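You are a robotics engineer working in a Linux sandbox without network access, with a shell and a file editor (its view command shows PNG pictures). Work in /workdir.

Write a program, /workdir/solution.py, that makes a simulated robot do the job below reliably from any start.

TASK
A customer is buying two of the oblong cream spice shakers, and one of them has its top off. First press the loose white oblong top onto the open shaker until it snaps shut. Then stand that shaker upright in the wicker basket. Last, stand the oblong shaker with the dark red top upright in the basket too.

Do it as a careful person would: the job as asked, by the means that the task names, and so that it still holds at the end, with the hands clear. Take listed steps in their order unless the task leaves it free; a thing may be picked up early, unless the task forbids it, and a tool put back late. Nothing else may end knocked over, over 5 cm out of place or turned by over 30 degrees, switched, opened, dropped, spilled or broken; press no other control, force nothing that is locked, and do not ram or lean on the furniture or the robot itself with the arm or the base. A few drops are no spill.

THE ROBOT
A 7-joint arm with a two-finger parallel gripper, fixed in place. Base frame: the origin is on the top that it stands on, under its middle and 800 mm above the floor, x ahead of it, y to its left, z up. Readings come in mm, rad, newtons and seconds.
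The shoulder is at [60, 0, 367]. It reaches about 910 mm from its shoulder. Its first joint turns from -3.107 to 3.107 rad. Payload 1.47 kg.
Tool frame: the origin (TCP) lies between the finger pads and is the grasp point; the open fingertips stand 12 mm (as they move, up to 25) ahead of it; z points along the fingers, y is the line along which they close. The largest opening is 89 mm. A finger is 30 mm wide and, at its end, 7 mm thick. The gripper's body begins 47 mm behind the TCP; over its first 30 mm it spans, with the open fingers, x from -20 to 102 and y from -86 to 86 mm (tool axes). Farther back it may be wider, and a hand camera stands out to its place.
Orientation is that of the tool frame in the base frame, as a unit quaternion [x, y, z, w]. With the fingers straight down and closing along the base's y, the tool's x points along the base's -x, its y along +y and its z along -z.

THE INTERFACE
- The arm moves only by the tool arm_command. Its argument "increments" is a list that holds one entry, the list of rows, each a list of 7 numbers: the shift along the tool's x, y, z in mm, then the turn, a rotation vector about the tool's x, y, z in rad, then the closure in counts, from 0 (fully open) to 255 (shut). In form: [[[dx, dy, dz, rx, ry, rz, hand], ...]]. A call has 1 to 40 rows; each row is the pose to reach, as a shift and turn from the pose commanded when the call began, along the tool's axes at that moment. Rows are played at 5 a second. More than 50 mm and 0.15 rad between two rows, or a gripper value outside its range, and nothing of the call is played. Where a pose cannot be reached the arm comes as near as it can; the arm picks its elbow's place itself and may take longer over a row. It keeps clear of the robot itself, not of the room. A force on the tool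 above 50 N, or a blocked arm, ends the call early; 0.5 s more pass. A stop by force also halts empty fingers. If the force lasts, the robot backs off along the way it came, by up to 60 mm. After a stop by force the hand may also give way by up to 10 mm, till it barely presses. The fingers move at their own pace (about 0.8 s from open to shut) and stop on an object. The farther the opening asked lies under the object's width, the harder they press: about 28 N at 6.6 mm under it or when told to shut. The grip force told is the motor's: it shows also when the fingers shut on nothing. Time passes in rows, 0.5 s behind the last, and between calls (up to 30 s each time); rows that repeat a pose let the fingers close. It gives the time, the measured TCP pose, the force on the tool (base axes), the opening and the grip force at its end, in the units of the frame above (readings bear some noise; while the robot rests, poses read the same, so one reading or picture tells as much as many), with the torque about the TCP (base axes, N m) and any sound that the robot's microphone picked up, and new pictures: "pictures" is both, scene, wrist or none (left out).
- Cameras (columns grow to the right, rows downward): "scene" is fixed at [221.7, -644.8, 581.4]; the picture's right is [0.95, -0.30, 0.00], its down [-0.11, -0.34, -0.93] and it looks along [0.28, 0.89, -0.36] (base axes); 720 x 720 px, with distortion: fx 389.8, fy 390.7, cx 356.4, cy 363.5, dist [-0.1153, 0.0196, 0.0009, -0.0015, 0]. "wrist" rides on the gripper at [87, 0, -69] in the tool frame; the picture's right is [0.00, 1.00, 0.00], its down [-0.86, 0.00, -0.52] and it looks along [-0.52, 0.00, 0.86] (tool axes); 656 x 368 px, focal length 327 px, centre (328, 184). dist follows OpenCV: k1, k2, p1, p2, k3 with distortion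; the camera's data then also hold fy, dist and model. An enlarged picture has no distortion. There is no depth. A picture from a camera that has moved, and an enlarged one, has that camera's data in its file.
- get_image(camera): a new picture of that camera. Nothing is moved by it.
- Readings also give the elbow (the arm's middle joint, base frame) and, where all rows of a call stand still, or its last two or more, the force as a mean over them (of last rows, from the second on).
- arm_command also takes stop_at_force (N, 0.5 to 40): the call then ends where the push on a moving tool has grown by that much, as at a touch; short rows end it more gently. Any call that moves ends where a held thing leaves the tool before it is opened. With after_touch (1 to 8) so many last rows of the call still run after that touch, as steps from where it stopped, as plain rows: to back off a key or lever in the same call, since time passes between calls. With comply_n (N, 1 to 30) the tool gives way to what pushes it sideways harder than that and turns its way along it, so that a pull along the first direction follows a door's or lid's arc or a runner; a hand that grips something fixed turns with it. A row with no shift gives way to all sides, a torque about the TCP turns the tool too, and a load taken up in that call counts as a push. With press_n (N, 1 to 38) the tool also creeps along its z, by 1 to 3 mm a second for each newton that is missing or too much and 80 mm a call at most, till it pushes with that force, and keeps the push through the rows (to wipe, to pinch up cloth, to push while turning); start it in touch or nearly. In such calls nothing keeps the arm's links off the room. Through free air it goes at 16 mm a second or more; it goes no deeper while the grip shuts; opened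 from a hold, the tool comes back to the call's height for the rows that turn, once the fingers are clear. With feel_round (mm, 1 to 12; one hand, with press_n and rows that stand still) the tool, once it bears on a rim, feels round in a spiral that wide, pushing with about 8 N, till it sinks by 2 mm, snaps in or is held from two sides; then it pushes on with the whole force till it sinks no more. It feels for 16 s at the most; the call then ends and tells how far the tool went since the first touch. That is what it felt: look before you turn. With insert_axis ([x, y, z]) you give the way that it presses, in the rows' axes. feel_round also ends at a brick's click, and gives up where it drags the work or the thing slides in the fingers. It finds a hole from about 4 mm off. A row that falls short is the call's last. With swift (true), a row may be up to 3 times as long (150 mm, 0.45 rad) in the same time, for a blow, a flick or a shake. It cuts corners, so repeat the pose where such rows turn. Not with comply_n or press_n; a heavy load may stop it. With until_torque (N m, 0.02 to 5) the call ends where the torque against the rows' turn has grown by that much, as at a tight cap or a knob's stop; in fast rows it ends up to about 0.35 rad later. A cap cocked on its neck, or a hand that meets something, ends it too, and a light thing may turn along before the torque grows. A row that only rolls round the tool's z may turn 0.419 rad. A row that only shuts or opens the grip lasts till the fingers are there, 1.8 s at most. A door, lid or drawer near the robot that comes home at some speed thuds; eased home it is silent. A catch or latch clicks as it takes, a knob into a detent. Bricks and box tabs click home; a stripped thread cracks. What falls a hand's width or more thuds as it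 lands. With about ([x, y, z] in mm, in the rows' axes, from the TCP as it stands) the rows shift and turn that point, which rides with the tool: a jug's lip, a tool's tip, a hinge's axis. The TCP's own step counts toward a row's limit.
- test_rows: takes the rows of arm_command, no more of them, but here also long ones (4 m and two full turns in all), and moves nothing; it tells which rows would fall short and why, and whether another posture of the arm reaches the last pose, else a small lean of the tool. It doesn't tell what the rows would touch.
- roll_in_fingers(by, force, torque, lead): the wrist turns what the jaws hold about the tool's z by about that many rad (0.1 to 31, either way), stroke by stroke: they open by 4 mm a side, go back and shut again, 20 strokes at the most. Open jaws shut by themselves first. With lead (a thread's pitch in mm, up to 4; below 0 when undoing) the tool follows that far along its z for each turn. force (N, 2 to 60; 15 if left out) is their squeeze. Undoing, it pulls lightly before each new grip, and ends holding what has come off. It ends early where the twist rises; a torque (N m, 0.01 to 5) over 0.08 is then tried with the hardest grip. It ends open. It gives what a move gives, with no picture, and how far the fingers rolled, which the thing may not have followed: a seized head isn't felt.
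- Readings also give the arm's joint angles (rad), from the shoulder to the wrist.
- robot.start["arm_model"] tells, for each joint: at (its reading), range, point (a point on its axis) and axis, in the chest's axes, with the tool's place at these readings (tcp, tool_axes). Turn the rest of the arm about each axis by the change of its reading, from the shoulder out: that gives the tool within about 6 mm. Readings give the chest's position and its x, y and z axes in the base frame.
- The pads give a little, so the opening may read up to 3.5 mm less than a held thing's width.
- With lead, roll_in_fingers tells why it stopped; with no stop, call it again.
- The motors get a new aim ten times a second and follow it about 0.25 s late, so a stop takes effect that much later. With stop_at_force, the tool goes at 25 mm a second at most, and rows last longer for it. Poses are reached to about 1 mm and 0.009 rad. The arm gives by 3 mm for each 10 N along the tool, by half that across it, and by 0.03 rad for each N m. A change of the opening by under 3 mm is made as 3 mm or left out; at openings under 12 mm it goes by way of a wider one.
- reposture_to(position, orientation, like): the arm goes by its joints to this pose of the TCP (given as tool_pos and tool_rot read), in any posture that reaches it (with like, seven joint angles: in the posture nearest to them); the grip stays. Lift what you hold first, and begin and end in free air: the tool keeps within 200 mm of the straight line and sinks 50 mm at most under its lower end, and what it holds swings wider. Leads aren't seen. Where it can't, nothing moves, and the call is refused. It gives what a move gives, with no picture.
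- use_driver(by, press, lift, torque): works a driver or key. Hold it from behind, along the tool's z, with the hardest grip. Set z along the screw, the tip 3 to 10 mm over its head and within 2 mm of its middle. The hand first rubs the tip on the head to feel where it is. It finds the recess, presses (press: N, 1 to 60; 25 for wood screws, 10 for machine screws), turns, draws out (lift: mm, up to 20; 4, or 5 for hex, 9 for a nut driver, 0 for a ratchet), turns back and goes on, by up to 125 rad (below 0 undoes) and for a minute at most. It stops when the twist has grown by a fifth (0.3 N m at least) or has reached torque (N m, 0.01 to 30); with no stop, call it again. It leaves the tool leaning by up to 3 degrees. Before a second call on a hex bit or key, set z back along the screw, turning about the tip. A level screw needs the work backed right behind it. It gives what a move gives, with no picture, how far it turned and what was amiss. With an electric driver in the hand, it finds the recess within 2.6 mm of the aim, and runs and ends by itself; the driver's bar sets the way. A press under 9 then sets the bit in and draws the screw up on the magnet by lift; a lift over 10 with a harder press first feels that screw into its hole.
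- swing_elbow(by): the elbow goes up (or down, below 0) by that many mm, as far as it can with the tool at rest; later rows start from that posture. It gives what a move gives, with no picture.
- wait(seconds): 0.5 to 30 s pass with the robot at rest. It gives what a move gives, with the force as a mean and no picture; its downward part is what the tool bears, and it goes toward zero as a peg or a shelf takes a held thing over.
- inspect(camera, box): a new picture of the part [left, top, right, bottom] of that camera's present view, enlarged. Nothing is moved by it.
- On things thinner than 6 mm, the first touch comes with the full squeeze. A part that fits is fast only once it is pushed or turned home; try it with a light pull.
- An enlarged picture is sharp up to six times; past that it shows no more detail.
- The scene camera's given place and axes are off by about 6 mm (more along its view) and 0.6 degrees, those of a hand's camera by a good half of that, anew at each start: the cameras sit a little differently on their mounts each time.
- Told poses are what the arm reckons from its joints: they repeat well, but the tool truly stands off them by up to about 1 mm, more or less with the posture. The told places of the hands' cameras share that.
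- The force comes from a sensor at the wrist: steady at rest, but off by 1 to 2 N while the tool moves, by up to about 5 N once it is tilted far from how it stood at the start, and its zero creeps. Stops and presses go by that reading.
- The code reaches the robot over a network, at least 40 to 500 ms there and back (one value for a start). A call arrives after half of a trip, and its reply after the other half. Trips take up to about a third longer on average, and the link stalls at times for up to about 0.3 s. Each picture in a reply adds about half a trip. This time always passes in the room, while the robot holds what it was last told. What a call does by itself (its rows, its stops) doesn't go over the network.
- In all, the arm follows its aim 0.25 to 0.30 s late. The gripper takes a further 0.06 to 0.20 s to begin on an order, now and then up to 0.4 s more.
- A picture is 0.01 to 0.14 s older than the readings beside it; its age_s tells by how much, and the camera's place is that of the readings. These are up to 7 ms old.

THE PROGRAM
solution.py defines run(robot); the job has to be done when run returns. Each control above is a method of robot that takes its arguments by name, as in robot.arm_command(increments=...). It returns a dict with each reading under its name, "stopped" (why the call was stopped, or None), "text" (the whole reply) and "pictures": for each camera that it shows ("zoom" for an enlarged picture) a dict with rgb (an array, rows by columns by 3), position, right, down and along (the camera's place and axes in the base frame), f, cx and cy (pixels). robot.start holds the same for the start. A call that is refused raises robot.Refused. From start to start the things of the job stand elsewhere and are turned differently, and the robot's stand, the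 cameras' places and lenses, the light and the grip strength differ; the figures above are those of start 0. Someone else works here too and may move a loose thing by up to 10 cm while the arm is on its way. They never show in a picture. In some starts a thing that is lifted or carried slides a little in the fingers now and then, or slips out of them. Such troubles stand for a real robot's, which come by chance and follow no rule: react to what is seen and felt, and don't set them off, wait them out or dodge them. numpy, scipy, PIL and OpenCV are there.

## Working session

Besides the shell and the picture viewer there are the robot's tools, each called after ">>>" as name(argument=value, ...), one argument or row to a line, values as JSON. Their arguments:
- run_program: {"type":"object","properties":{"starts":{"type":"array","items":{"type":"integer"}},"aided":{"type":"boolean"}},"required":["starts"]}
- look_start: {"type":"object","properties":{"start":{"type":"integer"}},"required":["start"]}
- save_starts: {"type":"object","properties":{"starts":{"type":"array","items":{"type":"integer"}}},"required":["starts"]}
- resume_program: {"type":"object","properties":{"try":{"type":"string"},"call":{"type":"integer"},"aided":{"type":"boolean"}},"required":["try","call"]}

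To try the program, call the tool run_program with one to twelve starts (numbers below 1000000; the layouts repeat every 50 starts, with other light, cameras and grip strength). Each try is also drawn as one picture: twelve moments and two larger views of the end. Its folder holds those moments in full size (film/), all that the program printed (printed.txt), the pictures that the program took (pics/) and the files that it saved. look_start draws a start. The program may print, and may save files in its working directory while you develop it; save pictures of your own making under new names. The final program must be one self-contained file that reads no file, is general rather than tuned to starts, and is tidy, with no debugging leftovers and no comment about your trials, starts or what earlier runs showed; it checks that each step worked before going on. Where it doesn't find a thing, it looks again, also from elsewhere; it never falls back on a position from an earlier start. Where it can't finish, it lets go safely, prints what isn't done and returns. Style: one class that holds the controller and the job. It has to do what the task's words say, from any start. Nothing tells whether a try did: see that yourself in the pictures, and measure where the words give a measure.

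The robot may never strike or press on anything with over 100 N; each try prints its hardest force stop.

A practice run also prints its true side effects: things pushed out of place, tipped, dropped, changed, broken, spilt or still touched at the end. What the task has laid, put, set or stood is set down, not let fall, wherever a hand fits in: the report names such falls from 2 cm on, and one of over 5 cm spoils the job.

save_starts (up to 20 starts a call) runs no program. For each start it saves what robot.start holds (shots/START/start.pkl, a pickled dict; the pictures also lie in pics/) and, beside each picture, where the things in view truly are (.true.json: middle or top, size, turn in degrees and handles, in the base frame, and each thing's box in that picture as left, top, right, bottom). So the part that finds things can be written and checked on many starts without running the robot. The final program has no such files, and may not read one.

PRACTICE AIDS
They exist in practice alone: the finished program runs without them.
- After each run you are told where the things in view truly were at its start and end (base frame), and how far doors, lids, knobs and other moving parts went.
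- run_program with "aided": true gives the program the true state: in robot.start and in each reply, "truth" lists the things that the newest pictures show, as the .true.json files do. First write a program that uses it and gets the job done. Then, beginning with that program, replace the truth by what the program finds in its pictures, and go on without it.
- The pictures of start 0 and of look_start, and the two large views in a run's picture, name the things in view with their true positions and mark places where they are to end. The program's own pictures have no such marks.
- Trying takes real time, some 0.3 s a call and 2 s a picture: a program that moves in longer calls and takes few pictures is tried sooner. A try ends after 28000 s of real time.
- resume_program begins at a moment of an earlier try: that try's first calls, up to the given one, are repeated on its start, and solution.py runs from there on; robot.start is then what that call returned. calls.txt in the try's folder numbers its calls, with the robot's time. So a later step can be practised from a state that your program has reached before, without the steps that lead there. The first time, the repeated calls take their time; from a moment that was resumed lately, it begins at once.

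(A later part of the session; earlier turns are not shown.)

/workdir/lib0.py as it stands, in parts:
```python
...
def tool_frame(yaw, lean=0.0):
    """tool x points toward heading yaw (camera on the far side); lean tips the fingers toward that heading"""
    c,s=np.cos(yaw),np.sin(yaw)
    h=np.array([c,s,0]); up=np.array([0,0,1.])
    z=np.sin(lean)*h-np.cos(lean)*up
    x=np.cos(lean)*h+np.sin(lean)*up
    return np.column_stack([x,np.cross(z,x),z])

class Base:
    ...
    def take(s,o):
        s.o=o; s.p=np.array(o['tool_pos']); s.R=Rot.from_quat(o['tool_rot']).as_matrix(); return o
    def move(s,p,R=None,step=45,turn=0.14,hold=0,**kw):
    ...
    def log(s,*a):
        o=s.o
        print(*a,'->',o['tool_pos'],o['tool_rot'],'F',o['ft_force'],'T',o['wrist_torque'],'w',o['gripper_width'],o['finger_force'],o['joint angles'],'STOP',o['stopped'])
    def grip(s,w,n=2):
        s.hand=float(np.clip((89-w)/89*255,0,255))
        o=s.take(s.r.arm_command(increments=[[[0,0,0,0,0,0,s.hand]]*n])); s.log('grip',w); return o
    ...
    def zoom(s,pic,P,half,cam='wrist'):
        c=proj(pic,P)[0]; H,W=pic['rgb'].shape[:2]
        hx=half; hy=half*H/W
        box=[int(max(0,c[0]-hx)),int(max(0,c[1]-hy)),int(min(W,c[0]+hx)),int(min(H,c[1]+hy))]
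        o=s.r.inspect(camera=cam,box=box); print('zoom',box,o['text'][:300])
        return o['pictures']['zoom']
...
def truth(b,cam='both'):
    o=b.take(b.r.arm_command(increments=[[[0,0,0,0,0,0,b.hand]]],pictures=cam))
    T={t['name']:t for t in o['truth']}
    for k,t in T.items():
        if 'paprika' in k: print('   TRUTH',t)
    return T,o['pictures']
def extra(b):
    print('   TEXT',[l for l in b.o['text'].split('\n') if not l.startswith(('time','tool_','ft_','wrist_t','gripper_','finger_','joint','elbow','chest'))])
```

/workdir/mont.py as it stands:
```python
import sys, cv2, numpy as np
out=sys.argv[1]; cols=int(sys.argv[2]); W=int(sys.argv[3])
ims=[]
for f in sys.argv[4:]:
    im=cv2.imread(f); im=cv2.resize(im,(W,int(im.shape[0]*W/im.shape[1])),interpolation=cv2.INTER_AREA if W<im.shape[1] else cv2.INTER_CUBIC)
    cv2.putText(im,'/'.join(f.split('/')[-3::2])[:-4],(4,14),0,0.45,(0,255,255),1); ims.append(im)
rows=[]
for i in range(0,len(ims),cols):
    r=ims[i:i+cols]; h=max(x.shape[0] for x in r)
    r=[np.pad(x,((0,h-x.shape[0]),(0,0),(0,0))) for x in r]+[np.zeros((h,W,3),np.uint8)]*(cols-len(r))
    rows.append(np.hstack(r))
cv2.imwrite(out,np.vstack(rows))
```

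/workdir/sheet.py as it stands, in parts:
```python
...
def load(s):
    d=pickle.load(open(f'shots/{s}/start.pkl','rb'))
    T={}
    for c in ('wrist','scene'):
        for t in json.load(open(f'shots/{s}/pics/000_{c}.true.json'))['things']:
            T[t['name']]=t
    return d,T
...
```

>>> run_program(
  starts=[33],
  aided=true,
)

```text
start 33: the program ran to its end; ended at 47 s after 40 calls; force stops 0; side effects: none; picture: runs/006_start33/film.png
truly, at the start (base frame, mm): paprika-labeled shaker middle [676.0, 45.0, 30.0], turned 96.0 degrees; wicker basket middle [482.0, -58.0, 41.0], turned 4.0 degrees; pepper-labeled shaker middle [270.0, 20.0, 30.0], turned -90.0 degrees; spray bottle trigger middle [314.0, 386.0, 225.0], turned to -0.0 degrees (shut 0.0, open 20.0); rubber stamp middle [460.0, 270.0, 39.0], turned 0.0 degrees; spray bottle middle [320.0, 350.0, 135.0], turned -80.0 degrees; coin middle [455.0, 160.0, 1.0], turned -20.0 degrees; coin middle [500.0, 160.0, 1.0], turned -90.0 degrees; sponge middle [360.0, 180.0, 16.0]; marker cap middle [449.0, 339.0, 10.0], turned 8.0 degrees; scale power switch middle [598.0, 164.0, 22.0], slid to 0.0 (shut 0.0, open 8.0); marker pen middle [442.0, 390.0, 9.0], turned 8.0 degrees; kitchen scale middle [665.0, 250.0, 9.0], turned 0.0 degrees; pepper-labeled shaker top middle [270.0, 20.0, 59.0], turned -90.0 degrees; kitchen scale tare button middle [720.0, 164.0, 19.0], slid to -0.0 (shut 0.0, open 2.0); cash box key middle [630.0, 457.0, 37.0], turned to 0.0 degrees (shut 0.0, open 90.0)
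truly, at the end (base frame, mm): paprika-labeled shaker middle [672.0, 45.0, 30.0], turned 97.0 degrees; wicker basket middle [482.0, -58.0, 41.0], turned 4.0 degrees; pepper-labeled shaker middle [270.0, 20.0, 30.0], turned -90.0 degrees; paprika-labeled shaker flap middle [674.0, 26.0, 66.0], turned to -0.0 degrees (shut 0.0, open 120.0); paprika-labeled shaker top middle [671.0, 45.0, 60.0], turned -83.0 degrees; kitchen scale tare button middle [720.0, 164.0, 19.0], slid to -0.0 (shut 0.0, open 2.0); scale power switch middle [598.0, 164.0, 22.0], slid to 0.0 (shut 0.0, open 8.0); kitchen scale middle [665.0, 250.0, 9.0], turned 0.0 degrees; coin middle [455.0, 160.0, 1.0], turned -20.0 degrees; salt-labeled shaker flap middle [916.0, 170.0, 65.0], turned to -0.0 degrees (shut 0.0, open 120.0); salt-labeled shaker top middle [915.0, 190.0, 59.0], turned -86.0 degrees; salt-labeled shaker middle [915.0, 190.0, 30.0], turned -86.0 degrees; rubber stamp middle [460.0, 270.0, 39.0], turned 0.0 degrees; sponge middle [360.0, 180.0, 16.0]; dial middle [820.0, 390.0, 48.0], turned to 0.0 degrees (shut 0.0, open 355.0); marker cap middle [449.0, 339.0, 10.0], turned 8.0 degrees
truly, parts that move: spray bottle trigger turns from 0 (shut) to 20 (open) degrees: -0 at the start, -0 to -0 on the way, -0 at the end; scale power switch slides from 0 (shut) to 8 (open) mm: 0 at the start, 0 to 0 on the way, 0 at the end; kitchen scale tare button slides from 0 (shut) to 2 (open) mm: -0 at the start, -0 to -0 on the way, -0 at the end; cash box key turns from 0 (shut) to 90 (open) degrees: 0 at the start, 0 to 0 on the way, 0 at the end; pepper-labeled shaker flap turns from 0 (shut) to 120 (open) degrees: -0 at the start, -0 to -0 on the way, -0 at the end; paprika-labeled shaker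 flap turns from 0 (shut) to 120 (open) degrees: -0 at the start, -0 to -0 on the way, -0 at the end; salt-labeled shaker flap turns from 0 (shut) to 120 (open) degrees: -0 at the start, -0 to -0 on the way, -0 at the end; dial turns from 0 (shut) to 355 (open) degrees: 0 at the start, 0 to 0 on the way, 0 at the end
5.1  45.4  68.8] -> [677.0, 45.9, 72.7] [0.969, 0.053, 0.24, -0.011] F [-1.2, -0.1, 15.0] T [-0.01, 0.03, 0.0] w 77.9 28.3 [-0.127, 0.778, 0.082, 1.904, -1.026, -0.031, 0.84] STOP None
   TEXT ['mean force: [-1.32, -0.07, 14.88]']
move [675.1  45.4  66.8] -> [676.0, 45.7, 66.4] [0.97, 0.048, 0.24, -0.013] F [1.4, 0.8, 13.6] T [0.0, -0.07, -0.01] w 77.9 27.6 [-0.11, 0.792, 0.058, 1.899, -1.028, -0.051, 0.859] STOP None
   TEXT ['mean force: [1.97, 0.58, 14.08]']
move [675.1  45.4  64.8] -> [675.5, 45.6, 66.0] [0.97, 0.05, 0.237, -0.014] F [2.3, 1.2, 14.2] T [-0.04, -0.03, -0.01] w 77.9 27.7 [-0.133, 0.792, 0.086, 1.899, -1.021, -0.035, 0.84] STOP None
   TEXT ['mean force: [2.37, 0.79, 14.32]']
   TRUTH {'name': 'paprika-labeled shaker', 'centre': [677.0, 46.0, 30.0], 'size': [64.0, 39.0, 60.0], 'yaw': 96.0, 'tilt': 0, 'foot_top_z': [0.0, 60.0]}
   TRUTH {'name': 'paprika-labeled shaker top', 'centre': [676.0, 46.0, 60.0], 'size': [78.0, 47.0, 15.0], 'yaw': -83.0, 'tilt': 0, 'foot_top_z': [52.0, 67.0]}
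   TRUTH {'name': 'paprika-labeled shaker flap', 'centre': [678.0, 27.0, 66.0], 'handles': [[681.0, 9.0, 66.0]], 'moves': 'turns', 'axis': [-0.99, -0.11, 0.0], 'pivot': [676.0, 45.0, 67.0], 'now': -0.0, 'shut_open': [0.0, 120.0]}
zoom [153, 382, 253, 482] 6.76 times; it has an f, cx and cy of its own
move [675.1  45.4  74.8] -> [670.5, 44.6, 65.7] [0.971, 0.053, 0.231, -0.012] F [0.2, 0.6, 3.6] T [0.03, -0.11, -0.02] w 77.9 27.3 [-0.136, 0.784, 0.089, 1.915, -1.023, -0.028, 0.831] STOP None
grip 89 -> [670.4, 44.7, 65.7] [0.971, 0.053, 0.232, -0.012] F [0.3, 0.1, -0.2] T [-0.02, 0.01, -0.01] w 88.8 0.0 [-0.136, 0.782, 0.087, 1.915, -1.021, -0.03, 0.833] STOP None
move [675.1  45.4 134.8] -> [674.7, 44.1, 131.5] [0.971, 0.051, 0.233, -0.011] F [0.0, 0.3, -0.6] T [-0.04, -0.05, -0.03] w 88.8 0.1 [-0.321, 0.639, 0.321, 1.984, -0.901, 0.124, 0.663] STOP None
   TRUTH {'name': 'paprika-labeled shaker', 'centre': [672.0, 45.0, 30.0], 'size': [64.0, 39.0, 60.0], 'yaw': 97.0, 'tilt': 0, 'foot_top_z': [0.0, 60.0]}
   TRUTH {'name': 'paprika-labeled shaker flap', 'centre': [674.0, 26.0, 66.0], 'handles': [[676.0, 8.0, 66.0]], 'moves': 'turns', 'axis': [-0.99, -0.12, 0.0], 'pivot': [671.0, 44.0, 67.0], 'now': -0.0, 'shut_open': [0.0, 120.0]}
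   TRUTH {'name': 'paprika-labeled shaker top', 'centre': [671.0, 45.0, 60.0], 'size': [78.0, 47.0, 15.0], 'yaw': -83.0, 'tilt': 0, 'foot_top_z': [52.0, 67.0]}
zoom [153, 382, 253, 482] 6.76 times; it has an f, cx and cy of its own
```

```bash
cd /workdir; cut -c1-220 runs/006_start33/printed.txt | grep -v "flap\|^zoom" | sed -n 3,52p; python3 mont.py view/m.png 3 600 $(ls runs/006_start33/pics/*zoom.png) $(ls runs/006_start33/pics/*wrist.png | tail -n +3)
```

```text
   TRUTH {'name': 'paprika-labeled shaker', 'centre': [676.0, 45.0, 30.0], 'size': [64.0, 39.0, 60.0], 'yaw': 96.0, 'tilt': 0, 'foot_top_z': [0.0, 60.0]}
   TRUTH {'name': 'paprika-labeled shaker top', 'centre': [840.0, 20.0, 8.0], 'size': [78.0, 47.0, 15.0], 'yaw': -90.0, 'tilt': 0, 'foot_top_z': [0.0, 15.0]}
move [820.  20.  70.] -> [821.2, 19.9, 71.4] [0.971, 0.001, 0.238, -0.001] F [0.1, 0.1, -0.5] T [-0.03, -0.03, -0.01] w 88.8 0.0 [-0.243, 1.175, 0.375, 1.208, -0.749, 0.387, 0.468] STOP None
move [820.  20.  70.] -> [818.9, 20.8, 68.8] [0.971, 0.0, 0.238, -0.001] F [-0.1, 0.3, -0.2] T [-0.05, -0.04, -0.02] w 88.8 0.0 [-0.241, 1.173, 0.368, 1.218, -0.754, 0.377, 0.476] STOP None
move [840.   20.   43.8] -> [839.1, 19.8, 43.4] [0.972, -0.003, 0.237, 0.001] F [-0.2, -0.1, -0.6] T [0.01, -0.08, 0.0] w 88.8 0.1 [-0.202, 1.319, 0.379, 1.011, -0.719, 0.433, 0.412] STOP None
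move [840.   20.   23.8] -> [841.1, 19.9, 24.3] [0.972, 0.003, 0.237, -0.001] F [0.0, -0.2, -0.1] T [0.02, -0.02, 0.01] w 88.8 0.1 [-0.19, 1.382, 0.379, 0.946, -0.71, 0.429, 0.384] STOP None
move [840.   20.   23.8] -> [839.3, 20.5, 24.3] [0.972, -0.002, 0.236, 0.001] F [-0.1, 0.0, -0.6] T [-0.01, -0.06, -0.01] w 88.8 0.1 [-0.187, 1.374, 0.368, 0.96, -0.714, 0.422, 0.403] STOP None
grip 60 -> [839.5, 20.6, 23.4] [0.972, -0.002, 0.237, 0.001] F [0.3, -0.1, -0.5] T [0.01, -0.01, -0.01] w 77.9 27.7 [-0.187, 1.377, 0.368, 0.956, -0.714, 0.422, 0.403] STOP None
   TEXT ['mean force: [0.23, 0.07, -0.26]']
   TRUTH {'name': 'paprika-labeled shaker', 'centre': [676.0, 45.0, 30.0], 'size': [64.0, 39.0, 60.0], 'yaw': 96.0, 'tilt': 0, 'foot_top_z': [0.0, 60.0]}
   TRUTH {'name': 'paprika-labeled shaker top', 'centre': [840.0, 20.0, 8.0], 'size': [78.0, 47.0, 15.0], 'yaw': -90.0, 'tilt': 0, 'foot_top_z': [0.0, 15.0]}
move [820.   20.  103.8] -> [819.6, 19.6, 103.4] [0.971, 0.002, 0.238, 0.001] F [-0.1, 0.0, -0.8] T [0.0, -0.08, 0.0] w 77.9 28.0 [-0.267, 1.101, 0.408, 1.257, -0.754, 0.426, 0.466] STOP None
   TEXT []
   TRUTH {'name': 'paprika-labeled shaker', 'centre': [676.0, 45.0, 30.0], 'size': [64.0, 39.0, 60.0], 'yaw': 96.0, 'tilt': 0, 'foot_top_z': [0.0, 60.0]}
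   TRUTH {'name': 'paprika-labeled shaker top', 'centre': [821.0, 19.0, 88.0], 'size': [78.0, 47.0, 15.0], 'yaw': -89.0, 'tilt': 0, 'foot_top_z': [80.0, 96.0]}
off [-6.51055939  0.45731523 14.42579215]
move [645.1  45.4 109.8] -> [644.1, 45.0, 109.9] [0.97, 0.05, 0.237, -0.013] F [-0.2, 0.0, 0.0] T [-0.01, -0.04, 0.01] w 77.9 27.7 [-0.164, 0.611, 0.113, 2.077, -0.997, -0.028, 0.813] STOP None
move [645.1  45.4 109.8] -> [645.4, 45.5, 109.8] [0.97, 0.05, 0.237, -0.013] F [0.0, 0.2, -0.1] T [-0.04, -0.03, -0.01] w 77.9 28.2 [-0.164, 0.614, 0.115, 2.072, -0.995, -0.026, 0.812] STOP None
move [675.1  45.4  94.8] -> [676.1, 46.0, 94.7] [0.97, 0.05, 0.238, -0.013] F [0.5, 0.1, -0.5] T [-0.03, 0.0, 0.0] w 77.9 27.7 [-0.211, 0.724, 0.183, 1.937, -0.997, 0.03, 0.785] STOP None
move [675.1  45.4  94.8] -> [674.7, 45.1, 95.6] [0.97, 0.05, 0.238, -0.013] F [0.3, -0.1, -0.5] T [0.01, 0.0, 0.01] w 77.9 27.5 [-0.213, 0.719, 0.182, 1.943, -0.997, 0.028, 0.785] STOP None
   TRUTH {'name': 'paprika-labeled shaker', 'centre': [676.0, 45.0, 30.0], 'size': [64.0, 39.0, 60.0], 'yaw': 96.0, 'tilt': 0, 'foot_top_z': [0.0, 60.0]}
   TRUTH {'name': 'paprika-labeled shaker top', 'centre': [676.0, 45.0, 79.0], 'size': [78.0, 47.0, 15.0], 'yaw': -84.0, 'tilt': 0, 'foot_top_z': [72.0, 87.0]}
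move [675.1  45.4  86.8] -> [675.0, 45.0, 86.1] [0.969, 0.055, 0.239, -0.01] F [0.2, 0.5, -0.7] T [-0.07, -0.03, -0.04] w 77.9 28.1 [-0.173, 0.74, 0.134, 1.93, -1.019, 0.0, 0.81] STOP None
   TEXT ['mean force: [0.03, 0.13, -0.72]']
move [675.1  45.4  84.8] -> [674.5, 45.9, 85.0] [0.97, 0.05, 0.238, -0.013] F [0.0, 0.5, -0.9] T [-0.06, -0.08, -0.03] w 77.9 28.3 [-0.176, 0.742, 0.14, 1.93, -1.012, 0.002, 0.812] STOP None
   TEXT ['mean force: [0.06, 0.29, -0.89]']
move [675.1  45.4  82.8] -> [675.8, 44.9, 82.5] [0.97, 0.05, 0.238, -0.013] F [0.0, 0.0, -0.4] T [0.0, -0.03, 0.0] w 77.9 28.0 [-0.175, 0.752, 0.136, 1.922, -1.012, 0.0, 0.812] STOP None
   TEXT ['mean force: [0.0, 0.1, -0.56]']
move [675.1  45.4  80.8] -> [675.0, 46.1, 81.1] [0.97, 0.05, 0.238, -0.013] F [-0.3, 0.4, -0.5] T [-0.06, -0.08, -0.03] w 77.9 27.6 [-0.166, 0.752, 0.126, 1.923, -1.016, -0.007, 0.82] STOP None
   TEXT ['mean force: [-0.03, 0.29, -0.4]']
move [675.1  45.4  78.8] -> [674.7, 45.0, 78.7] [0.971, 0.05, 0.234, -0.011] F [-0.1, 0.0, -0.7] T [0.0, -0.08, 0.0] w 77.9 27.9 [-0.176, 0.759, 0.138, 1.918, -1.009, 0.007, 0.808] STOP None
   TEXT ['mean force: [-0.15, 0.06, -0.39]']
move [675.1  45.4  76.8] -> [675.7, 45.3, 76.6] [0.97, 0.054, 0.238, -0.014] F [0.4, 0.3, -0.9] T [-0.05, -0.02, -0.02] w 77.9 27.6 [-0.164, 0.768, 0.12, 1.915, -1.019, -0.016, 0.815] STOP None
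   TEXT ['mean force: [0.34, -0.18, -0.69]']
move [675.1  45.4  74.8] -> [674.7, 44.8, 75.5] [0.97, 0.05, 0.238, -0.013] F [0.3, 0.3, 0.0] T [-0.06, 0.02, -0.02] w 77.9 27.4 [-0.15, 0.766, 0.105, 1.916, -1.021, -0.021, 0.831] STOP None
   TEXT ['mean force: [0.16, 0.18, 0.05]']
move [675.1  45.4  72.8] -> [676.0, 46.0, 75.5] [0.97, 0.05, 0.239, -0.012] F [-0.3, 0.1, 3.6] T [-0.04, -0.03, -0.01] w 77.9 28.3 [-0.143, 0.77, 0.098, 1.911, -1.023, -0.024, 0.836] STOP None
   TEXT ['mean force: [-0.45, -0.21, 3.59]']
move [675.1  45.4  70.8] -> [676.4, 45.9, 75.4] [0.969, 0.051, 0.241, -0.013] F [-1.1, 0.0, 10.1] T [0.0, -0.05, -0.01] w 77.9 27.8 [-0.136, 0.771, 0.091, 1.909, -1.025, -0.03, 0.838] STOP None
   TEXT ['mean force: [-1.19, -0.08, 9.89]']
move [675.1  45.4  68.8] -> [677.0, 45.9, 72.7] [0.969, 0.053, 0.24, -0.011] F [-1.2, -0.1, 15.0] T [-0.01, 0.03, 0.0] w 77.9 28.3 [-0.127, 0.778, 0.082, 1.904, -1.026, -0.031, 0.84] STOP None
   TEXT ['mean force: [-1.32, -0.07, 14.88]']
move [675.1  45.4  66.8] -> [676.0, 45.7, 66.4] [0.97, 0.048, 0.24, -0.013] F [1.4, 0.8, 13.6] T [0.0, -0.07, -0.01] w 77.9 27.6 [-0.11, 0.792, 0.058, 1.899, -1.028, -0.051, 0.859] STOP None
   TEXT ['mean force: [1.97, 0.58, 14.08]']
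move [675.1  45.4  64.8] -> [675.5, 45.6, 66.0] [0.97, 0.05, 0.237, -0.014] F [2.3, 1.2, 14.2] T [-0.04, -0.03, -0.01] w 77.9 27.7 [-0.133, 0.792, 0.086, 1.899, -1.021, -0.035, 0.84] STOP None
   TEXT ['mean force: [2.37, 0.79, 14.32]']
   TRUTH {'name': 'paprika-labeled shaker', 'centre': [677.0, 46.0, 30.0], 'size': [64.0, 39.0, 60.0], 'yaw': 96.0, 'tilt': 0, 'foot_top_z': [0.0, 60.0]}
   TRUTH {'name': 'paprika-labeled shaker top', 'centre': [676.0, 46.0, 60.0], 'size': [78.0, 47.0, 15.0], 'yaw': -83.0, 'tilt': 0, 'foot_top_z': [52.0, 67.0]}
move [675.1  45.4  74.8] -> [670.5, 44.6, 65.7] [0.971, 0.053, 0.231, -0.012] F [0.2, 0.6, 3.6] T [0.03, -0.11, -0.02] w 77.9 27.3 [-0.136, 0.784, 0.089, 1.915, -1.023, -0.028, 0.831] STOP None
grip 89 -> [670.4, 44.7, 65.7] [0.971, 0.053, 0.232, -0.012] F [0.3, 0.1, -0.2] T [-0.02, 0.01, -0.01] w 88.8 0.0 [-0.136, 0.782, 0.087, 1.915, -1.021, -0.03, 0.833] STOP None
```

View /workdir/view/m.png

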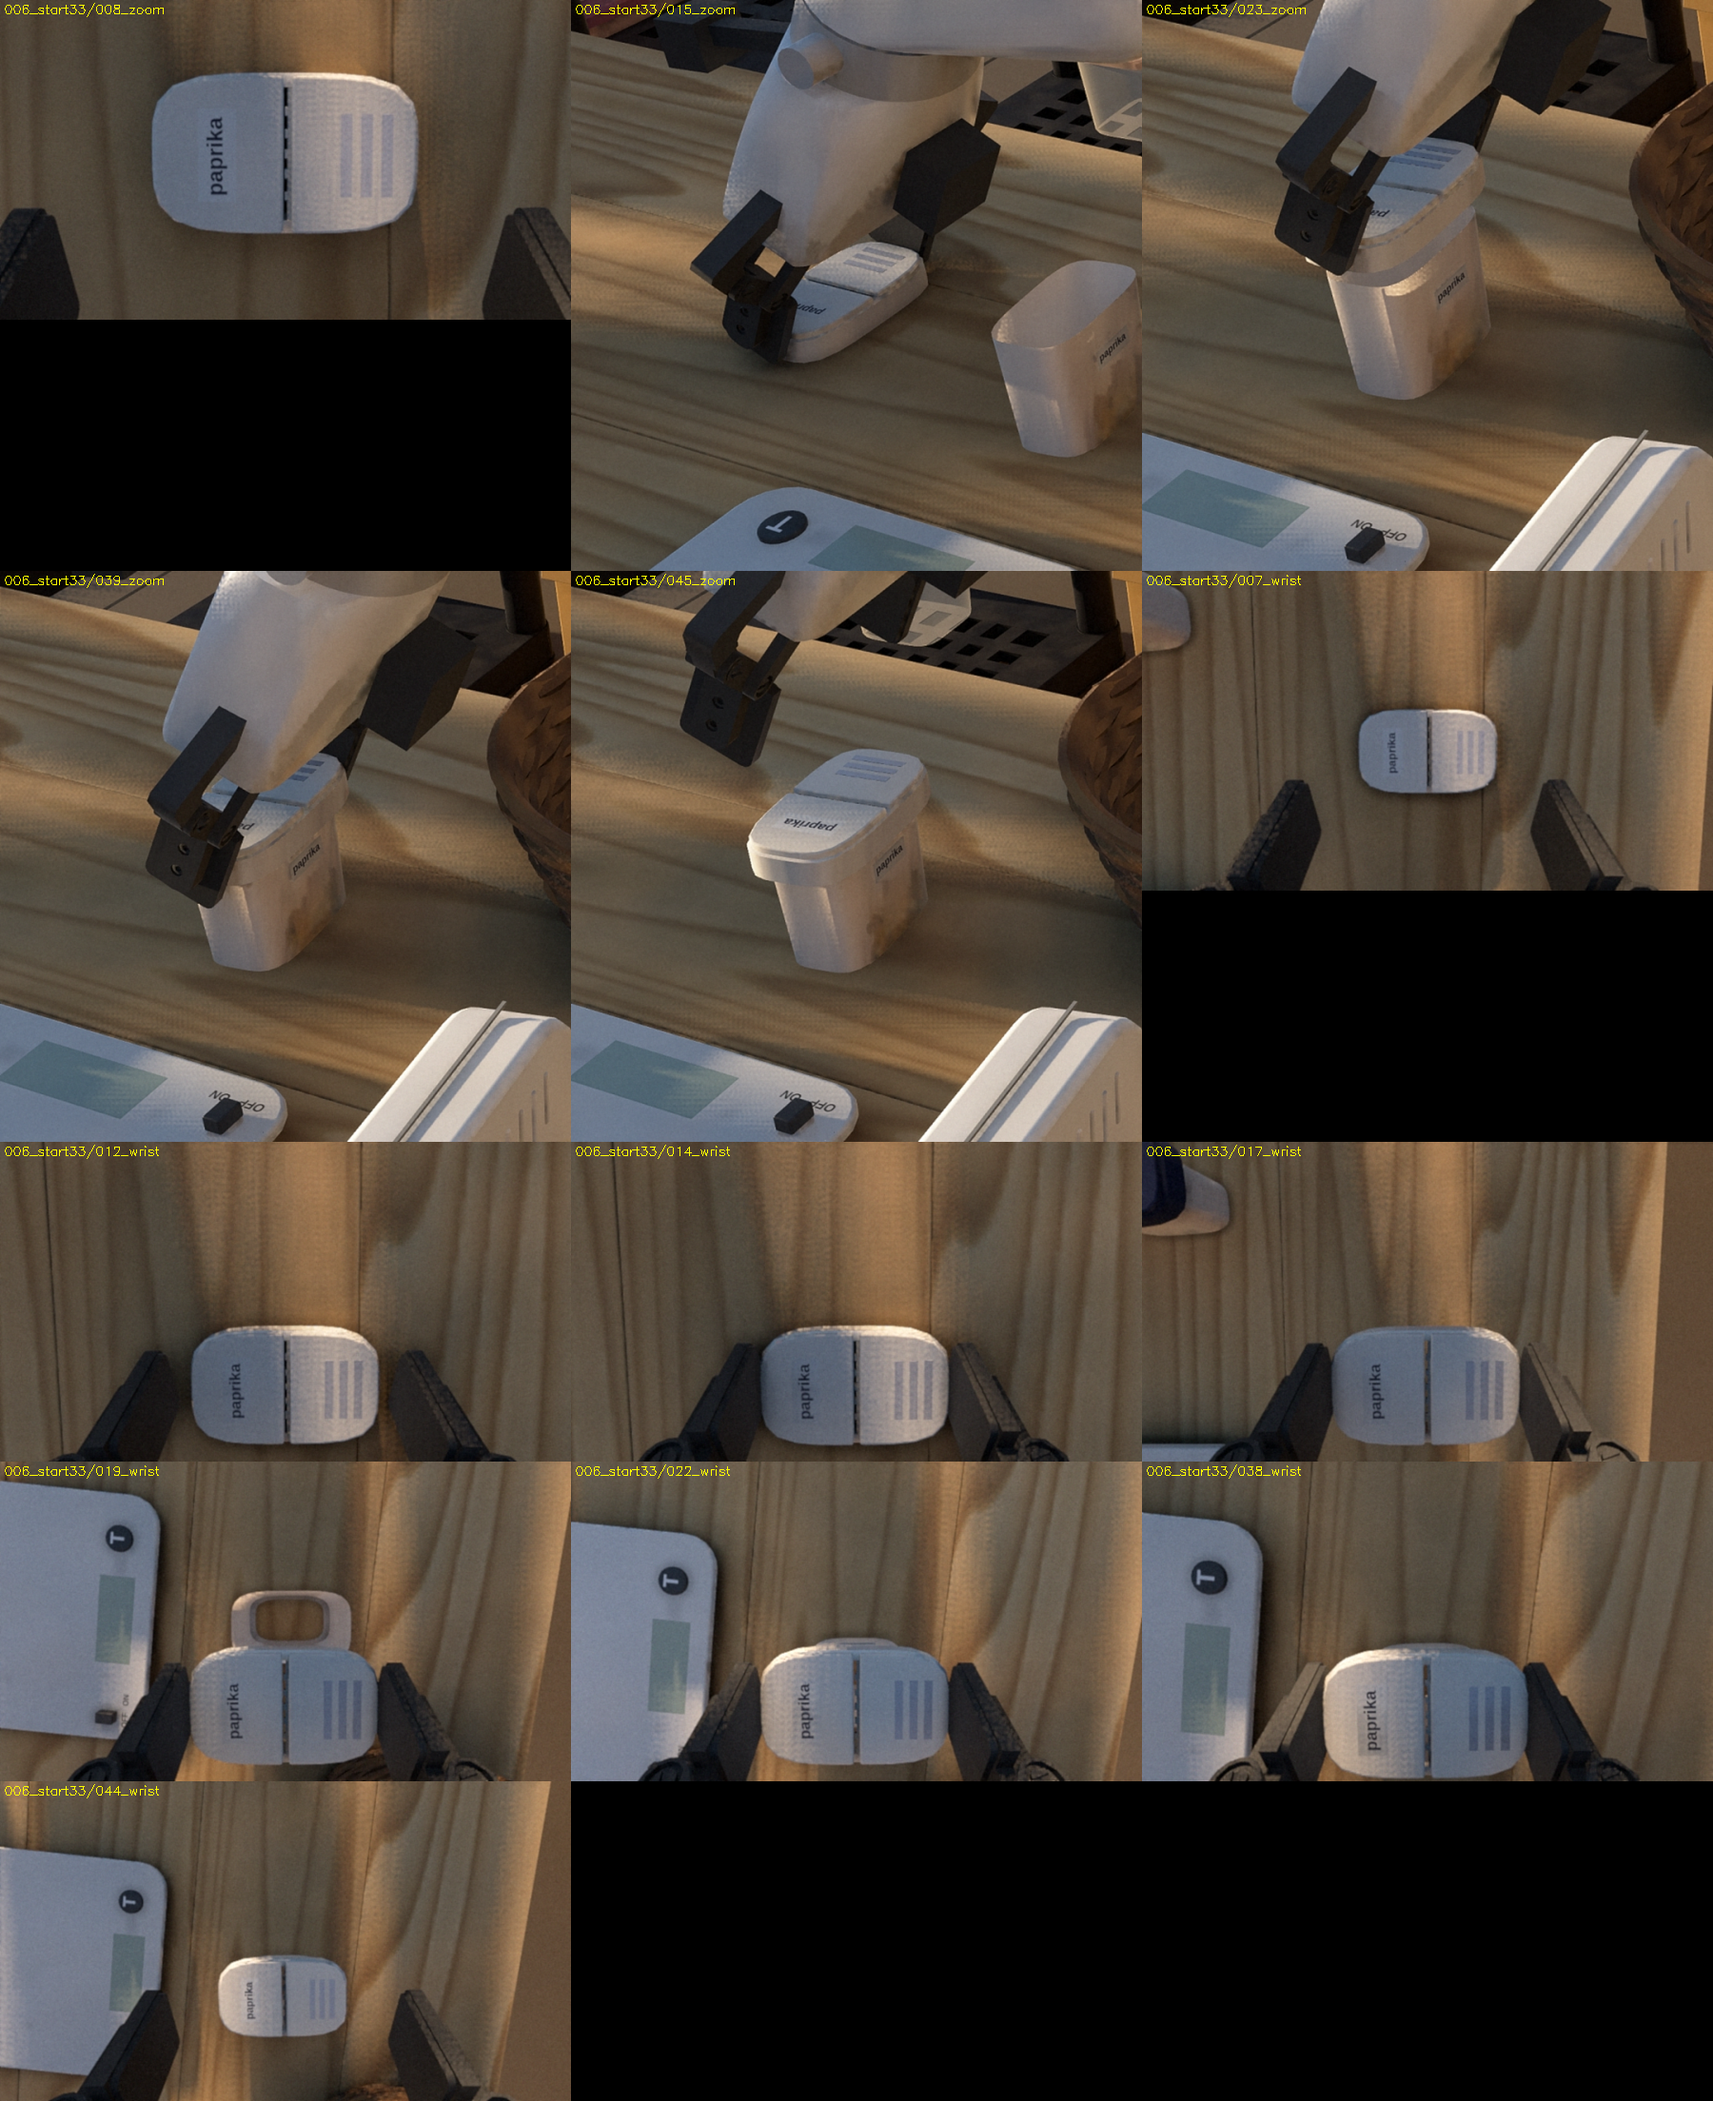

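```bash
cd /workdir; tail -5 runs/006_start33/calls.txt | cut -c1-200; cat > e3.py <<'E'
def run(robot):
    b=Base(robot)
    sh=np.array([671.5,45,0])
    R=tool_frame(0.12,0)
    b.move(sh+[0,0,130],R)
    b.grip(0,5)
    b.move(sh+[0,0,100],R); b.move(sh+[0,0,100],R)
    b.move(sh+[0,0,80],R,step=3,stop_at_force=4); extra(b)
    T,P=truth(b); b.zoom(P['scene'],sh+[0,0,50],50,'scene')
    for f in [10,16,22,28,34,38]:
        b.take(robot.arm_command(increments=[[[0,0,0,0,0,0,b.hand]]*6],press_n=f)); b.log('press',f); extra(b)
    T,P=truth(b); b.zoom(P['scene'],sh+[0,0,50],50,'scene')
    b.move(sh+[0,0,130],R)
    b.grip(70,4)
    T,P=truth(b)
    b.move(sh+[0,0,62],R,step=10,stop_at_force=8)
    b.grip(30,4)
    b.move(sh+[0,0,120],R,step=20); extra(b)
    T,P=truth(b); b.zoom(P['scene'],sh+[0,0,80],50,'scene')
    b.take(robot.wait(seconds=1)); extra(b)
    b.move(sh+[0,0,50],R,step=5,stop_at_force=4); extra(b)
    b.grip(70,4)
    b.take(robot.wait(seconds=1)); extra(b)
    b.move(sh+[0,0,130],R)
    T,P=truth(b)
E
cat lib0.py e3.py > solution.py
```

```text
36 42.3 s arm_command
37 44.5 s arm_command
38 45.7 s arm_command
39 46.6 s arm_command
40 46.8 s inspect
```

>>> resume_program(
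  try="runs/006_start33",
  call=40,
  aided=true,
)

```text
start 33: the program ran to its end; ended at 88 s after 29 calls; force stops 0; side effects: none; picture: runs/007_start33/film.png
truly, at the start (base frame, mm): paprika-labeled shaker middle [676.0, 45.0, 30.0], turned 96.0 degrees; wicker basket middle [482.0, -58.0, 41.0], turned 4.0 degrees; pepper-labeled shaker middle [270.0, 20.0, 30.0], turned -90.0 degrees; spray bottle trigger middle [314.0, 386.0, 225.0], turned to -0.0 degrees (shut 0.0, open 20.0); rubber stamp middle [460.0, 270.0, 39.0], turned 0.0 degrees; spray bottle middle [320.0, 350.0, 135.0], turned -80.0 degrees; coin middle [455.0, 160.0, 1.0], turned -20.0 degrees; coin middle [500.0, 160.0, 1.0], turned -90.0 degrees; sponge middle [360.0, 180.0, 16.0]; marker cap middle [449.0, 339.0, 10.0], turned 8.0 degrees; scale power switch middle [598.0, 164.0, 22.0], slid to 0.0 (shut 0.0, open 8.0); marker pen middle [442.0, 390.0, 9.0], turned 8.0 degrees; kitchen scale middle [665.0, 250.0, 9.0], turned 0.0 degrees; pepper-labeled shaker top middle [270.0, 20.0, 59.0], turned -90.0 degrees; kitchen scale tare button middle [720.0, 164.0, 19.0], slid to -0.0 (shut 0.0, open 2.0); cash box key middle [630.0, 457.0, 37.0], turned to 0.0 degrees (shut 0.0, open 90.0)
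truly, at the end (base frame, mm): paprika-labeled shaker middle [672.0, 67.0, 30.0], turned 99.0 degrees; wicker basket middle [482.0, -58.0, 41.0], turned 4.0 degrees; pepper-labeled shaker middle [270.0, 20.0, 30.0], turned -90.0 degrees; paprika-labeled shaker flap middle [674.0, 49.0, 65.0], turned to -0.0 degrees (shut 0.0, open 120.0); paprika-labeled shaker top middle [672.0, 67.0, 59.0], turned -82.0 degrees; kitchen scale tare button middle [720.0, 164.0, 19.0], slid to -0.0 (shut 0.0, open 2.0); scale power switch middle [598.0, 164.0, 22.0], slid to 0.0 (shut 0.0, open 8.0); kitchen scale middle [665.0, 250.0, 9.0], turned 0.0 degrees; coin middle [455.0, 160.0, 1.0], turned -20.0 degrees; salt-labeled shaker flap middle [916.0, 170.0, 65.0], turned to -0.0 degrees (shut 0.0, open 120.0); salt-labeled shaker top middle [915.0, 190.0, 59.0], turned -86.0 degrees; salt-labeled shaker middle [915.0, 190.0, 30.0], turned -86.0 degrees; rubber stamp middle [460.0, 270.0, 39.0], turned 0.0 degrees; sponge middle [360.0, 180.0, 16.0]; dial middle [820.0, 390.0, 48.0], turned to 0.0 degrees (shut 0.0, open 355.0); marker cap middle [449.0, 339.0, 10.0], turned 8.0 degrees
truly, parts that move: spray bottle trigger turns from 0 (shut) to 20 (open) degrees: -0 at the start, -0 to -0 on the way, -0 at the end; scale power switch slides from 0 (shut) to 8 (open) mm: 0 at the start, 0 to 0 on the way, 0 at the end; kitchen scale tare button slides from 0 (shut) to 2 (open) mm: -0 at the start, -0 to -0 on the way, -0 at the end; cash box key turns from 0 (shut) to 90 (open) degrees: 0 at the start, 0 to 0 on the way, 0 at the end; pepper-labeled shaker flap turns from 0 (shut) to 120 (open) degrees: -0 at the start, -0 to -0 on the way, -0 at the end; paprika-labeled shaker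 flap turns from 0 (shut) to 120 (open) degrees: -0 at the start, -0 to -0 on the way, -0 at the end; salt-labeled shaker flap turns from 0 (shut) to 120 (open) degrees: -0 at the start, -0 to -0 on the way, -0 at the end; dial turns from 0 (shut) to 355 (open) degrees: 0 at the start, 0 to 0 on the way, 0 at the end
-0.3, 1.5] T [-0.04, -0.04, 0.0] w 30.0 0.1 [-0.365, 0.887, 0.545, 1.578, -0.574, 0.836, 0.286] STOP stopped in row 1: the held thing left the tool; the commanded pose is now the measured one
move [671.5  45.  120. ] -> [671.1, 45.2, 119.4] [0.998, 0.061, 0.001, 0.0] F [0.0, 0.2, -0.6] T [-0.04, 0.0, -0.01] w 30.0 0.0 [-0.374, 0.838, 0.567, 1.578, -0.541, 0.887, 0.269] STOP None
   TEXT []
   TRUTH {'name': 'paprika-labeled shaker', 'centre': [671.0, 66.0, 30.0], 'size': [64.0, 39.0, 60.0], 'yaw': 98.0, 'tilt': 0, 'foot_top_z': [0.0, 60.0]}
   TRUTH {'name': 'paprika-labeled shaker flap', 'centre': [673.0, 48.0, 65.0], 'handles': [[676.0, 30.0, 65.0]], 'moves': 'turns', 'axis': [-0.99, -0.14, 0.0], 'pivot': [671.0, 65.0, 66.0], 'now': -0.0, 'shut_open': [0.0, 120.0]}
   TRUTH {'name': 'paprika-labeled shaker top', 'centre': [671.0, 66.0, 59.0], 'size': [78.0, 47.0, 15.0], 'yaw': -82.0, 'tilt': 0, 'foot_top_z': [51.0, 66.0]}
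zoom [151, 364, 251, 464] 6.79 times; it has an f, cx and cy of its own
   TEXT ['mean force: [0.12, 0.17, -0.21]']
move [671.5  45.   50. ] -> [672.0, 44.9, 91.0] [0.998, 0.061, 0.002, 0.0] F [0.0, 0.3, 0.8] T [-0.02, -0.03, -0.01] w 30.0 0.8 [-0.353, 0.89, 0.534, 1.567, -0.56, 0.84, 0.278] STOP stopped in row 8: the force on the tool changed by as much as was asked; the commanded pose now lies on the row's line, as far along as the tool got
   TEXT ["stopped in row 8: the force on the tool changed by as much as was asked; the commanded pose now lies on the row's line, as far along as the tool got"]
grip 70 -> [672.0, 44.9, 91.0] [0.998, 0.061, -0.003, 0.001] F [-0.1, 0.2, -0.3] T [-0.03, -0.02, 0.0] w 69.9 0.1 [-0.347, 0.894, 0.534, 1.555, -0.559, 0.853, 0.276] STOP None
   TEXT ['mean force: [-0.11, 0.22, -0.22]']
move [671.5  45.  130. ] -> [670.6, 45.5, 129.2] [0.998, 0.057, 0.002, 0.0] F [0.1, -0.4, -0.7] T [0.05, 0.01, 0.0] w 69.9 0.1 [-0.37, 0.813, 0.562, 1.583, -0.518, 0.895, 0.265] STOP None
   TRUTH {'name': 'paprika-labeled shaker', 'centre': [672.0, 67.0, 30.0], 'size': [64.0, 39.0, 60.0], 'yaw': 99.0, 'tilt': 0, 'foot_top_z': [0.0, 60.0]}
   TRUTH {'name': 'paprika-labeled shaker flap', 'centre': [674.0, 49.0, 65.0], 'handles': [[677.0, 31.0, 65.0]], 'moves': 'turns', 'axis': [-0.99, -0.14, 0.0], 'pivot': [672.0, 67.0, 66.0], 'now': -0.0, 'shut_open': [0.0, 120.0]}
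   TRUTH {'name': 'paprika-labeled shaker top', 'centre': [672.0, 67.0, 59.0], 'size': [78.0, 47.0, 15.0], 'yaw': -82.0, 'tilt': 0, 'foot_top_z': [51.0, 66.0]}
```

```bash
cd /workdir; cut -c1-260 runs/007_start33/printed.txt | grep -v "flap\|^zoom" | sed -n 1,34p
```

```text
move [671.5  45.  130. ] -> [672.0, 45.7, 129.8] [0.998, 0.062, 0.0, 0.0] F [0.2, 0.2, -0.5] T [-0.03, 0.02, 0.0] w 88.8 0.1 [-0.382, 0.826, 0.583, 1.569, -0.536, 0.911, 0.265] STOP None
grip 0 -> [671.5, 44.8, 129.5] [0.998, 0.059, 0.0, 0.0] F [0.1, 0.5, -0.2] T [-0.07, 0.02, 0.0] w 0.0 19.5 [-0.382, 0.824, 0.581, 1.573, -0.536, 0.909, 0.269] STOP None
move [671.5  45.  100. ] -> [671.0, 45.4, 100.4] [0.998, 0.059, 0.0, 0.0] F [-0.3, 0.2, -0.3] T [-0.03, -0.03, -0.01] w 0.0 19.9 [-0.361, 0.873, 0.55, 1.569, -0.557, 0.86, 0.283] STOP None
move [671.5  45.  100. ] -> [671.9, 45.0, 99.8] [0.998, 0.059, 0.0, 0.0] F [0.1, 0.4, -0.2] T [-0.05, 0.0, -0.01] w 0.0 19.6 [-0.361, 0.876, 0.55, 1.567, -0.559, 0.86, 0.279] STOP None
move [671.5  45.   80. ] -> [672.0, 44.5, 91.9] [0.998, 0.063, 0.0, 0.0] F [-0.1, 0.2, 0.2] T [-0.03, 0.03, -0.01] w 0.0 19.6 [-0.375, 0.901, 0.567, 1.562, -0.592, 0.855, 0.29] STOP stopped in row 5: the force on the tool changed by as much as was asked; the c
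   TEXT ["stopped in row 5: the force on the tool changed by as much as was asked; the commanded pose now lies on the row's line, as far along as the tool got"]
   TRUTH {'name': 'paprika-labeled shaker', 'centre': [672.0, 45.0, 30.0], 'size': [64.0, 39.0, 60.0], 'yaw': 97.0, 'tilt': 0, 'foot_top_z': [0.0, 60.0]}
   TRUTH {'name': 'paprika-labeled shaker top', 'centre': [672.0, 45.0, 60.0], 'size': [78.0, 47.0, 15.0], 'yaw': -83.0, 'tilt': 0, 'foot_top_z': [52.0, 67.0]}
press 10 -> [674.1, 45.1, 91.6] [0.998, 0.063, 0.003, 0.0] F [-2.1, -0.2, 10.2] T [0.02, 0.15, 0.0] w 0.0 19.1 [-0.372, 0.904, 0.565, 1.555, -0.592, 0.853, 0.29] STOP None
   TEXT ['mean force: [-2.11, -0.26, 8.93]']
press 16 -> [674.9, 45.5, 91.4] [0.998, 0.063, 0.004, 0.0] F [-3.8, -1.0, 16.2] T [-0.02, 0.25, 0.01] w 0.0 20.1 [-0.37, 0.906, 0.564, 1.552, -0.592, 0.852, 0.29] STOP None
   TEXT ['mean force: [-3.97, -1.07, 15.11]']
press 22 -> [676.3, 45.9, 90.6] [0.998, 0.063, 0.005, 0.0] F [-6.6, -0.6, 21.4] T [-0.06, 0.15, 0.02] w 0.0 19.4 [-0.368, 0.909, 0.562, 1.55, -0.595, 0.846, 0.291] STOP None
   TEXT ['mean force: [-5.45, -0.85, 20.4]', 'heard: snap']
press 28 -> [677.7, 46.0, 90.2] [0.998, 0.063, 0.005, 0.0] F [-7.1, -1.2, 27.9] T [0.01, 0.43, 0.01] w 0.0 19.8 [-0.365, 0.915, 0.56, 1.539, -0.592, 0.852, 0.288] STOP None
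   TEXT ['mean force: [-7.45, -1.27, 27.16]']
press 34 -> [678.9, 46.1, 90.0] [0.998, 0.063, 0.005, -0.001] F [-8.8, -1.5, 33.7] T [0.03, 0.5, 0.0] w 0.0 19.4 [-0.363, 0.918, 0.56, 1.534, -0.592, 0.852, 0.286] STOP None
   TEXT ['mean force: [-9.04, -1.46, 32.95]']
press 38 -> [679.7, 46.1, 90.2] [0.998, 0.063, 0.006, 0.0] F [-9.2, -2.3, 38.0] T [0.03, 0.59, 0.0] w 0.0 19.7 [-0.361, 0.92, 0.559, 1.531, -0.592, 0.852, 0.288] STOP None
   TEXT ['mean force: [-9.82, -2.11, 37.43]']
   TRUTH {'name': 'paprika-labeled shaker', 'centre': [680.0, 46.0, 30.0], 'size': [64.0, 39.0, 60.0], 'yaw': 97.0, 'tilt': 0, 'foot_top_z': [0.0, 60.0]}
   TRUTH {'name': 'paprika-labeled shaker top', 'centre': [680.0, 46.0, 59.0], 'size': [78.0, 47.0, 15.0], 'yaw': -83.0, 'tilt': 0, 'foot_top_z': [51.0, 66.0]}
move [671.5  45.  130. ] -> [664.0, 43.5, 103.8] [0.998, 0.058, -0.007, -0.001] F [-0.4, 0.4, -1.2] T [-0.06, -0.04, -0.01] w 0.0 19.6 [-0.384, 0.859, 0.571, 1.592, -0.56, 0.874, 0.286] STOP None
grip 70 -> [664.0, 43.5, 104.6] [0.998, 0.058, -0.007, -0.001] F [-0.1, 0.0, -0.1] T [-0.01, -0.02, -0.01] w 69.9 0.1 [-0.384, 0.857, 0.571, 1.592, -0.56, 0.874, 0.286] STOP None
   TRUTH {'name': 'paprika-labeled shaker', 'centre': [670.0, 45.0, 30.0], 'size': [64.0, 39.0, 60.0], 'yaw': 97.0, 'tilt': 0, 'foot_top_z': [0.0, 60.0]}
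   TRUTH {'name': 'paprika-labeled shaker top', 'centre': [670.0, 45.0, 59.0], 'size': [78.0, 47.0, 15.0], 'yaw': -84.0, 'tilt': 0, 'foot_top_z': [51.0, 66.0]}
move [671.5  45.   62. ] -> [670.1, 44.1, 85.9] [0.998, 0.058, -0.001, -0.001] F [1.2, 0.9, 2.1] T [-0.04, 0.07, -0.01] w 65.1 0.0 [-0.361, 0.901, 0.543, 1.569, -0.574, 0.838, 0.291] STOP stopped in row 4: the force on the tool changed by as much as was asked;
grip 30 -> [670.2, 44.1, 91.0] [0.998, 0.061, 0.003, 0.001] F [-0.6, -0.3, 1.5] T [-0.04, -0.04, 0.0] w 30.0 0.1 [-0.365, 0.887, 0.545, 1.578, -0.574, 0.836, 0.286] STOP stopped in row 1: the held thing left the tool; the commanded pose is now the measured one
move [671.5  45.  120. ] -> [671.1, 45.2, 119.4] [0.998, 0.061, 0.001, 0.0] F [0.0, 0.2, -0.6] T [-0.04, 0.0, -0.01] w 30.0 0.0 [-0.374, 0.838, 0.567, 1.578, -0.541, 0.887, 0.269] STOP None
   TEXT []
   TRUTH {'name': 'paprika-labeled shaker', 'centre': [671.0, 66.0, 30.0], 'size': [64.0, 39.0, 60.0], 'yaw': 98.0, 'tilt': 0, 'foot_top_z': [0.0, 60.0]}
   TRUTH {'name': 'paprika-labeled shaker top', 'centre': [671.0, 66.0, 59.0], 'size': [78.0, 47.0, 15.0], 'yaw': -82.0, 'tilt': 0, 'foot_top_z': [51.0, 66.0]}
   TEXT ['mean force: [0.12, 0.17, -0.21]']
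move [671.5  45.   50. ] -> [672.0, 44.9, 91.0] [0.998, 0.061, 0.002, 0.0] F [0.0, 0.3, 0.8] T [-0.02, -0.03, -0.01] w 30.0 0.8 [-0.353, 0.89, 0.534, 1.567, -0.56, 0.84, 0.278] STOP stopped in row 8: the force on the tool changed by as much as was asked; the c
```

```bash
cd /workdir; cat > reach.py <<'E'
from sheet import *
from lib0 import tool_frame
S=np.array([60,0,367.])
def wd(p,R):
    z=R[:,2]; v=p-247*z-S; a=v@z
    return np.hypot(a,np.linalg.norm(v-a*z)-76)
for s in range(40):
    d,T=load(s); t=T['paprika-labeled shaker']; c=np.array(t['centre'],float); 
    rad=np.degrees(np.arctan2(c[1],c[0]-60)); rel=(t['yaw']-rad+90)%180-90
    out=[]
    for h in (rel, rel-90*np.sign(rel)):
        best=None
        for L in range(0,61,5):
            R=tool_frame(np.radians(rad+h),np.radians(L))
            p=np.array([c[0],c[1],42.])-12*R[:,2]
            w=wd(p,R)
            if best is None or w<best[1]: best=(L,w)
            if w<640: best=(L,w); break
        out.append(f'h {h:5.0f} lean {best[0]:3d} wd {best[1]:.0f}')
    print(s,f'd {np.hypot(c[0]-60,c[1]):.0f}',' | '.join(out))
E
python3 reach.py
python3 - <<'E'
import pickle,numpy as np
from scipy.spatial.transform import Rotation as Rot
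m=pickle.load(open('/workdir/shots/0/start.pkl','rb'))['arm_model']
P=np.array(m['point']);A=np.array(m['axis'])
for j4 in (0,0.2,0.3,0.4,0.5,0.8,3.0,3.1,3.159):
    W=P[3]+Rot.from_rotvec(A[3]*(j4-m['at'][3])).apply(P[4]-P[3]); print(j4,np.linalg.norm(W-P[0]))
E
```

```text
0 d 772 h   -52 lean  30 wd 637 | h    38 lean  20 wd 639
1 d 821 h   -85 lean  15 wd 745 | h     5 lean  35 wd 630
2 d 683 h   -45 lean   0 wd 611 | h    45 lean   0 wd 611
3 d 699 h    74 lean   0 wd 626 | h   -16 lean   0 wd 626
4 d 748 h    73 lean  35 wd 654 | h   -17 lean  10 wd 635
5 d 797 h    37 lean  30 wd 639 | h   -53 lean  55 wd 646
6 d 750 h   -70 lean  40 wd 647 | h    20 lean  10 wd 638
7 d 861 h   -89 lean   5 wd 787 | h     1 lean  55 wd 650
8 d 616 h    20 lean   0 wd 544 | h   -70 lean   0 wd 544
9 d 722 h    25 lean   5 wd 630 | h   -65 lean  10 wd 632
10 d 623 h    56 lean   0 wd 551 | h   -34 lean   0 wd 551
11 d 770 h   -58 lean  40 wd 638 | h    32 lean  20 wd 631
12 d 803 h    59 lean  50 wd 667 | h   -31 lean  30 wd 640
13 d 759 h    46 lean  20 wd 634 | h   -44 lean  20 wd 632
14 d 735 h   -61 lean  15 wd 634 | h    29 lean  10 wd 626
15 d 830 h    17 lean  40 wd 634 | h   -73 lean  35 wd 733
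16 d 663 h   -81 lean   0 wd 591 | h     9 lean   0 wd 591
17 d 703 h    62 lean   0 wd 630 | h   -28 lean   0 wd 630
18 d 838 h   -58 lean  55 wd 697 | h    32 lean  60 wd 640
19 d 683 h    52 lean   0 wd 610 | h   -38 lean   0 wd 610
20 d 602 h    80 lean   0 wd 530 | h   -10 lean   0 wd 530
21 d 630 h    52 lean   0 wd 558 | h   -38 lean   0 wd 558
22 d 807 h    34 lean  35 wd 636 | h   -56 lean  55 wd 665
23 d 652 h   -27 lean   0 wd 580 | h    63 lean   0 wd 580
24 d 803 h    12 lean  25 wd 639 | h   -78 lean  25 wd 718
25 d 698 h   -65 lean   0 wd 626 | h    25 lean   0 wd 626
26 d 780 h    54 lean  40 wd 638 | h   -36 lean  25 wd 632
27 d 779 h   -23 lean  20 wd 635 | h    67 lean  45 wd 669
28 d 716 h   -66 lean   5 wd 635 | h    24 lean   5 wd 625
29 d 824 h   -18 lean  35 wd 638 | h    72 lean  40 wd 723
30 d 839 h    63 lean  50 wd 714 | h   -27 lean  55 wd 637
31 d 684 h    70 lean   0 wd 611 | h   -20 lean   0 wd 611
32 d 792 h   -59 lean  50 wd 658 | h    31 lean  25 wd 639
33 d 618 h   -88 lean   0 wd 546 | h     2 lean   0 wd 546
34 d 688 h   -62 lean   0 wd 616 | h    28 lean   0 wd 616
35 d 828 h    70 lean  40 wd 722 | h   -20 lean  40 wd 635
36 d 729 h    48 lean  10 wd 629 | h   -42 lean  10 wd 626
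37 d 626 h     8 lean   0 wd 554 | h   -82 lean   0 wd 554
38 d 657 h    76 lean   0 wd 584 | h   -14 lean   0 wd 584
39 d 600 h    -4 lean   0 wd 528 | h    86 lean   0 wd 528
0 635.9804541054468
0.2 645.6026256491748
0.3 648.0151335862084
0.4 648.8190200662003
0.5 648.0122348284525
0.8 635.9689329229674
3.0 181.0086815563786
3.1 151.3314109525467
3.159 134.023462836983
```

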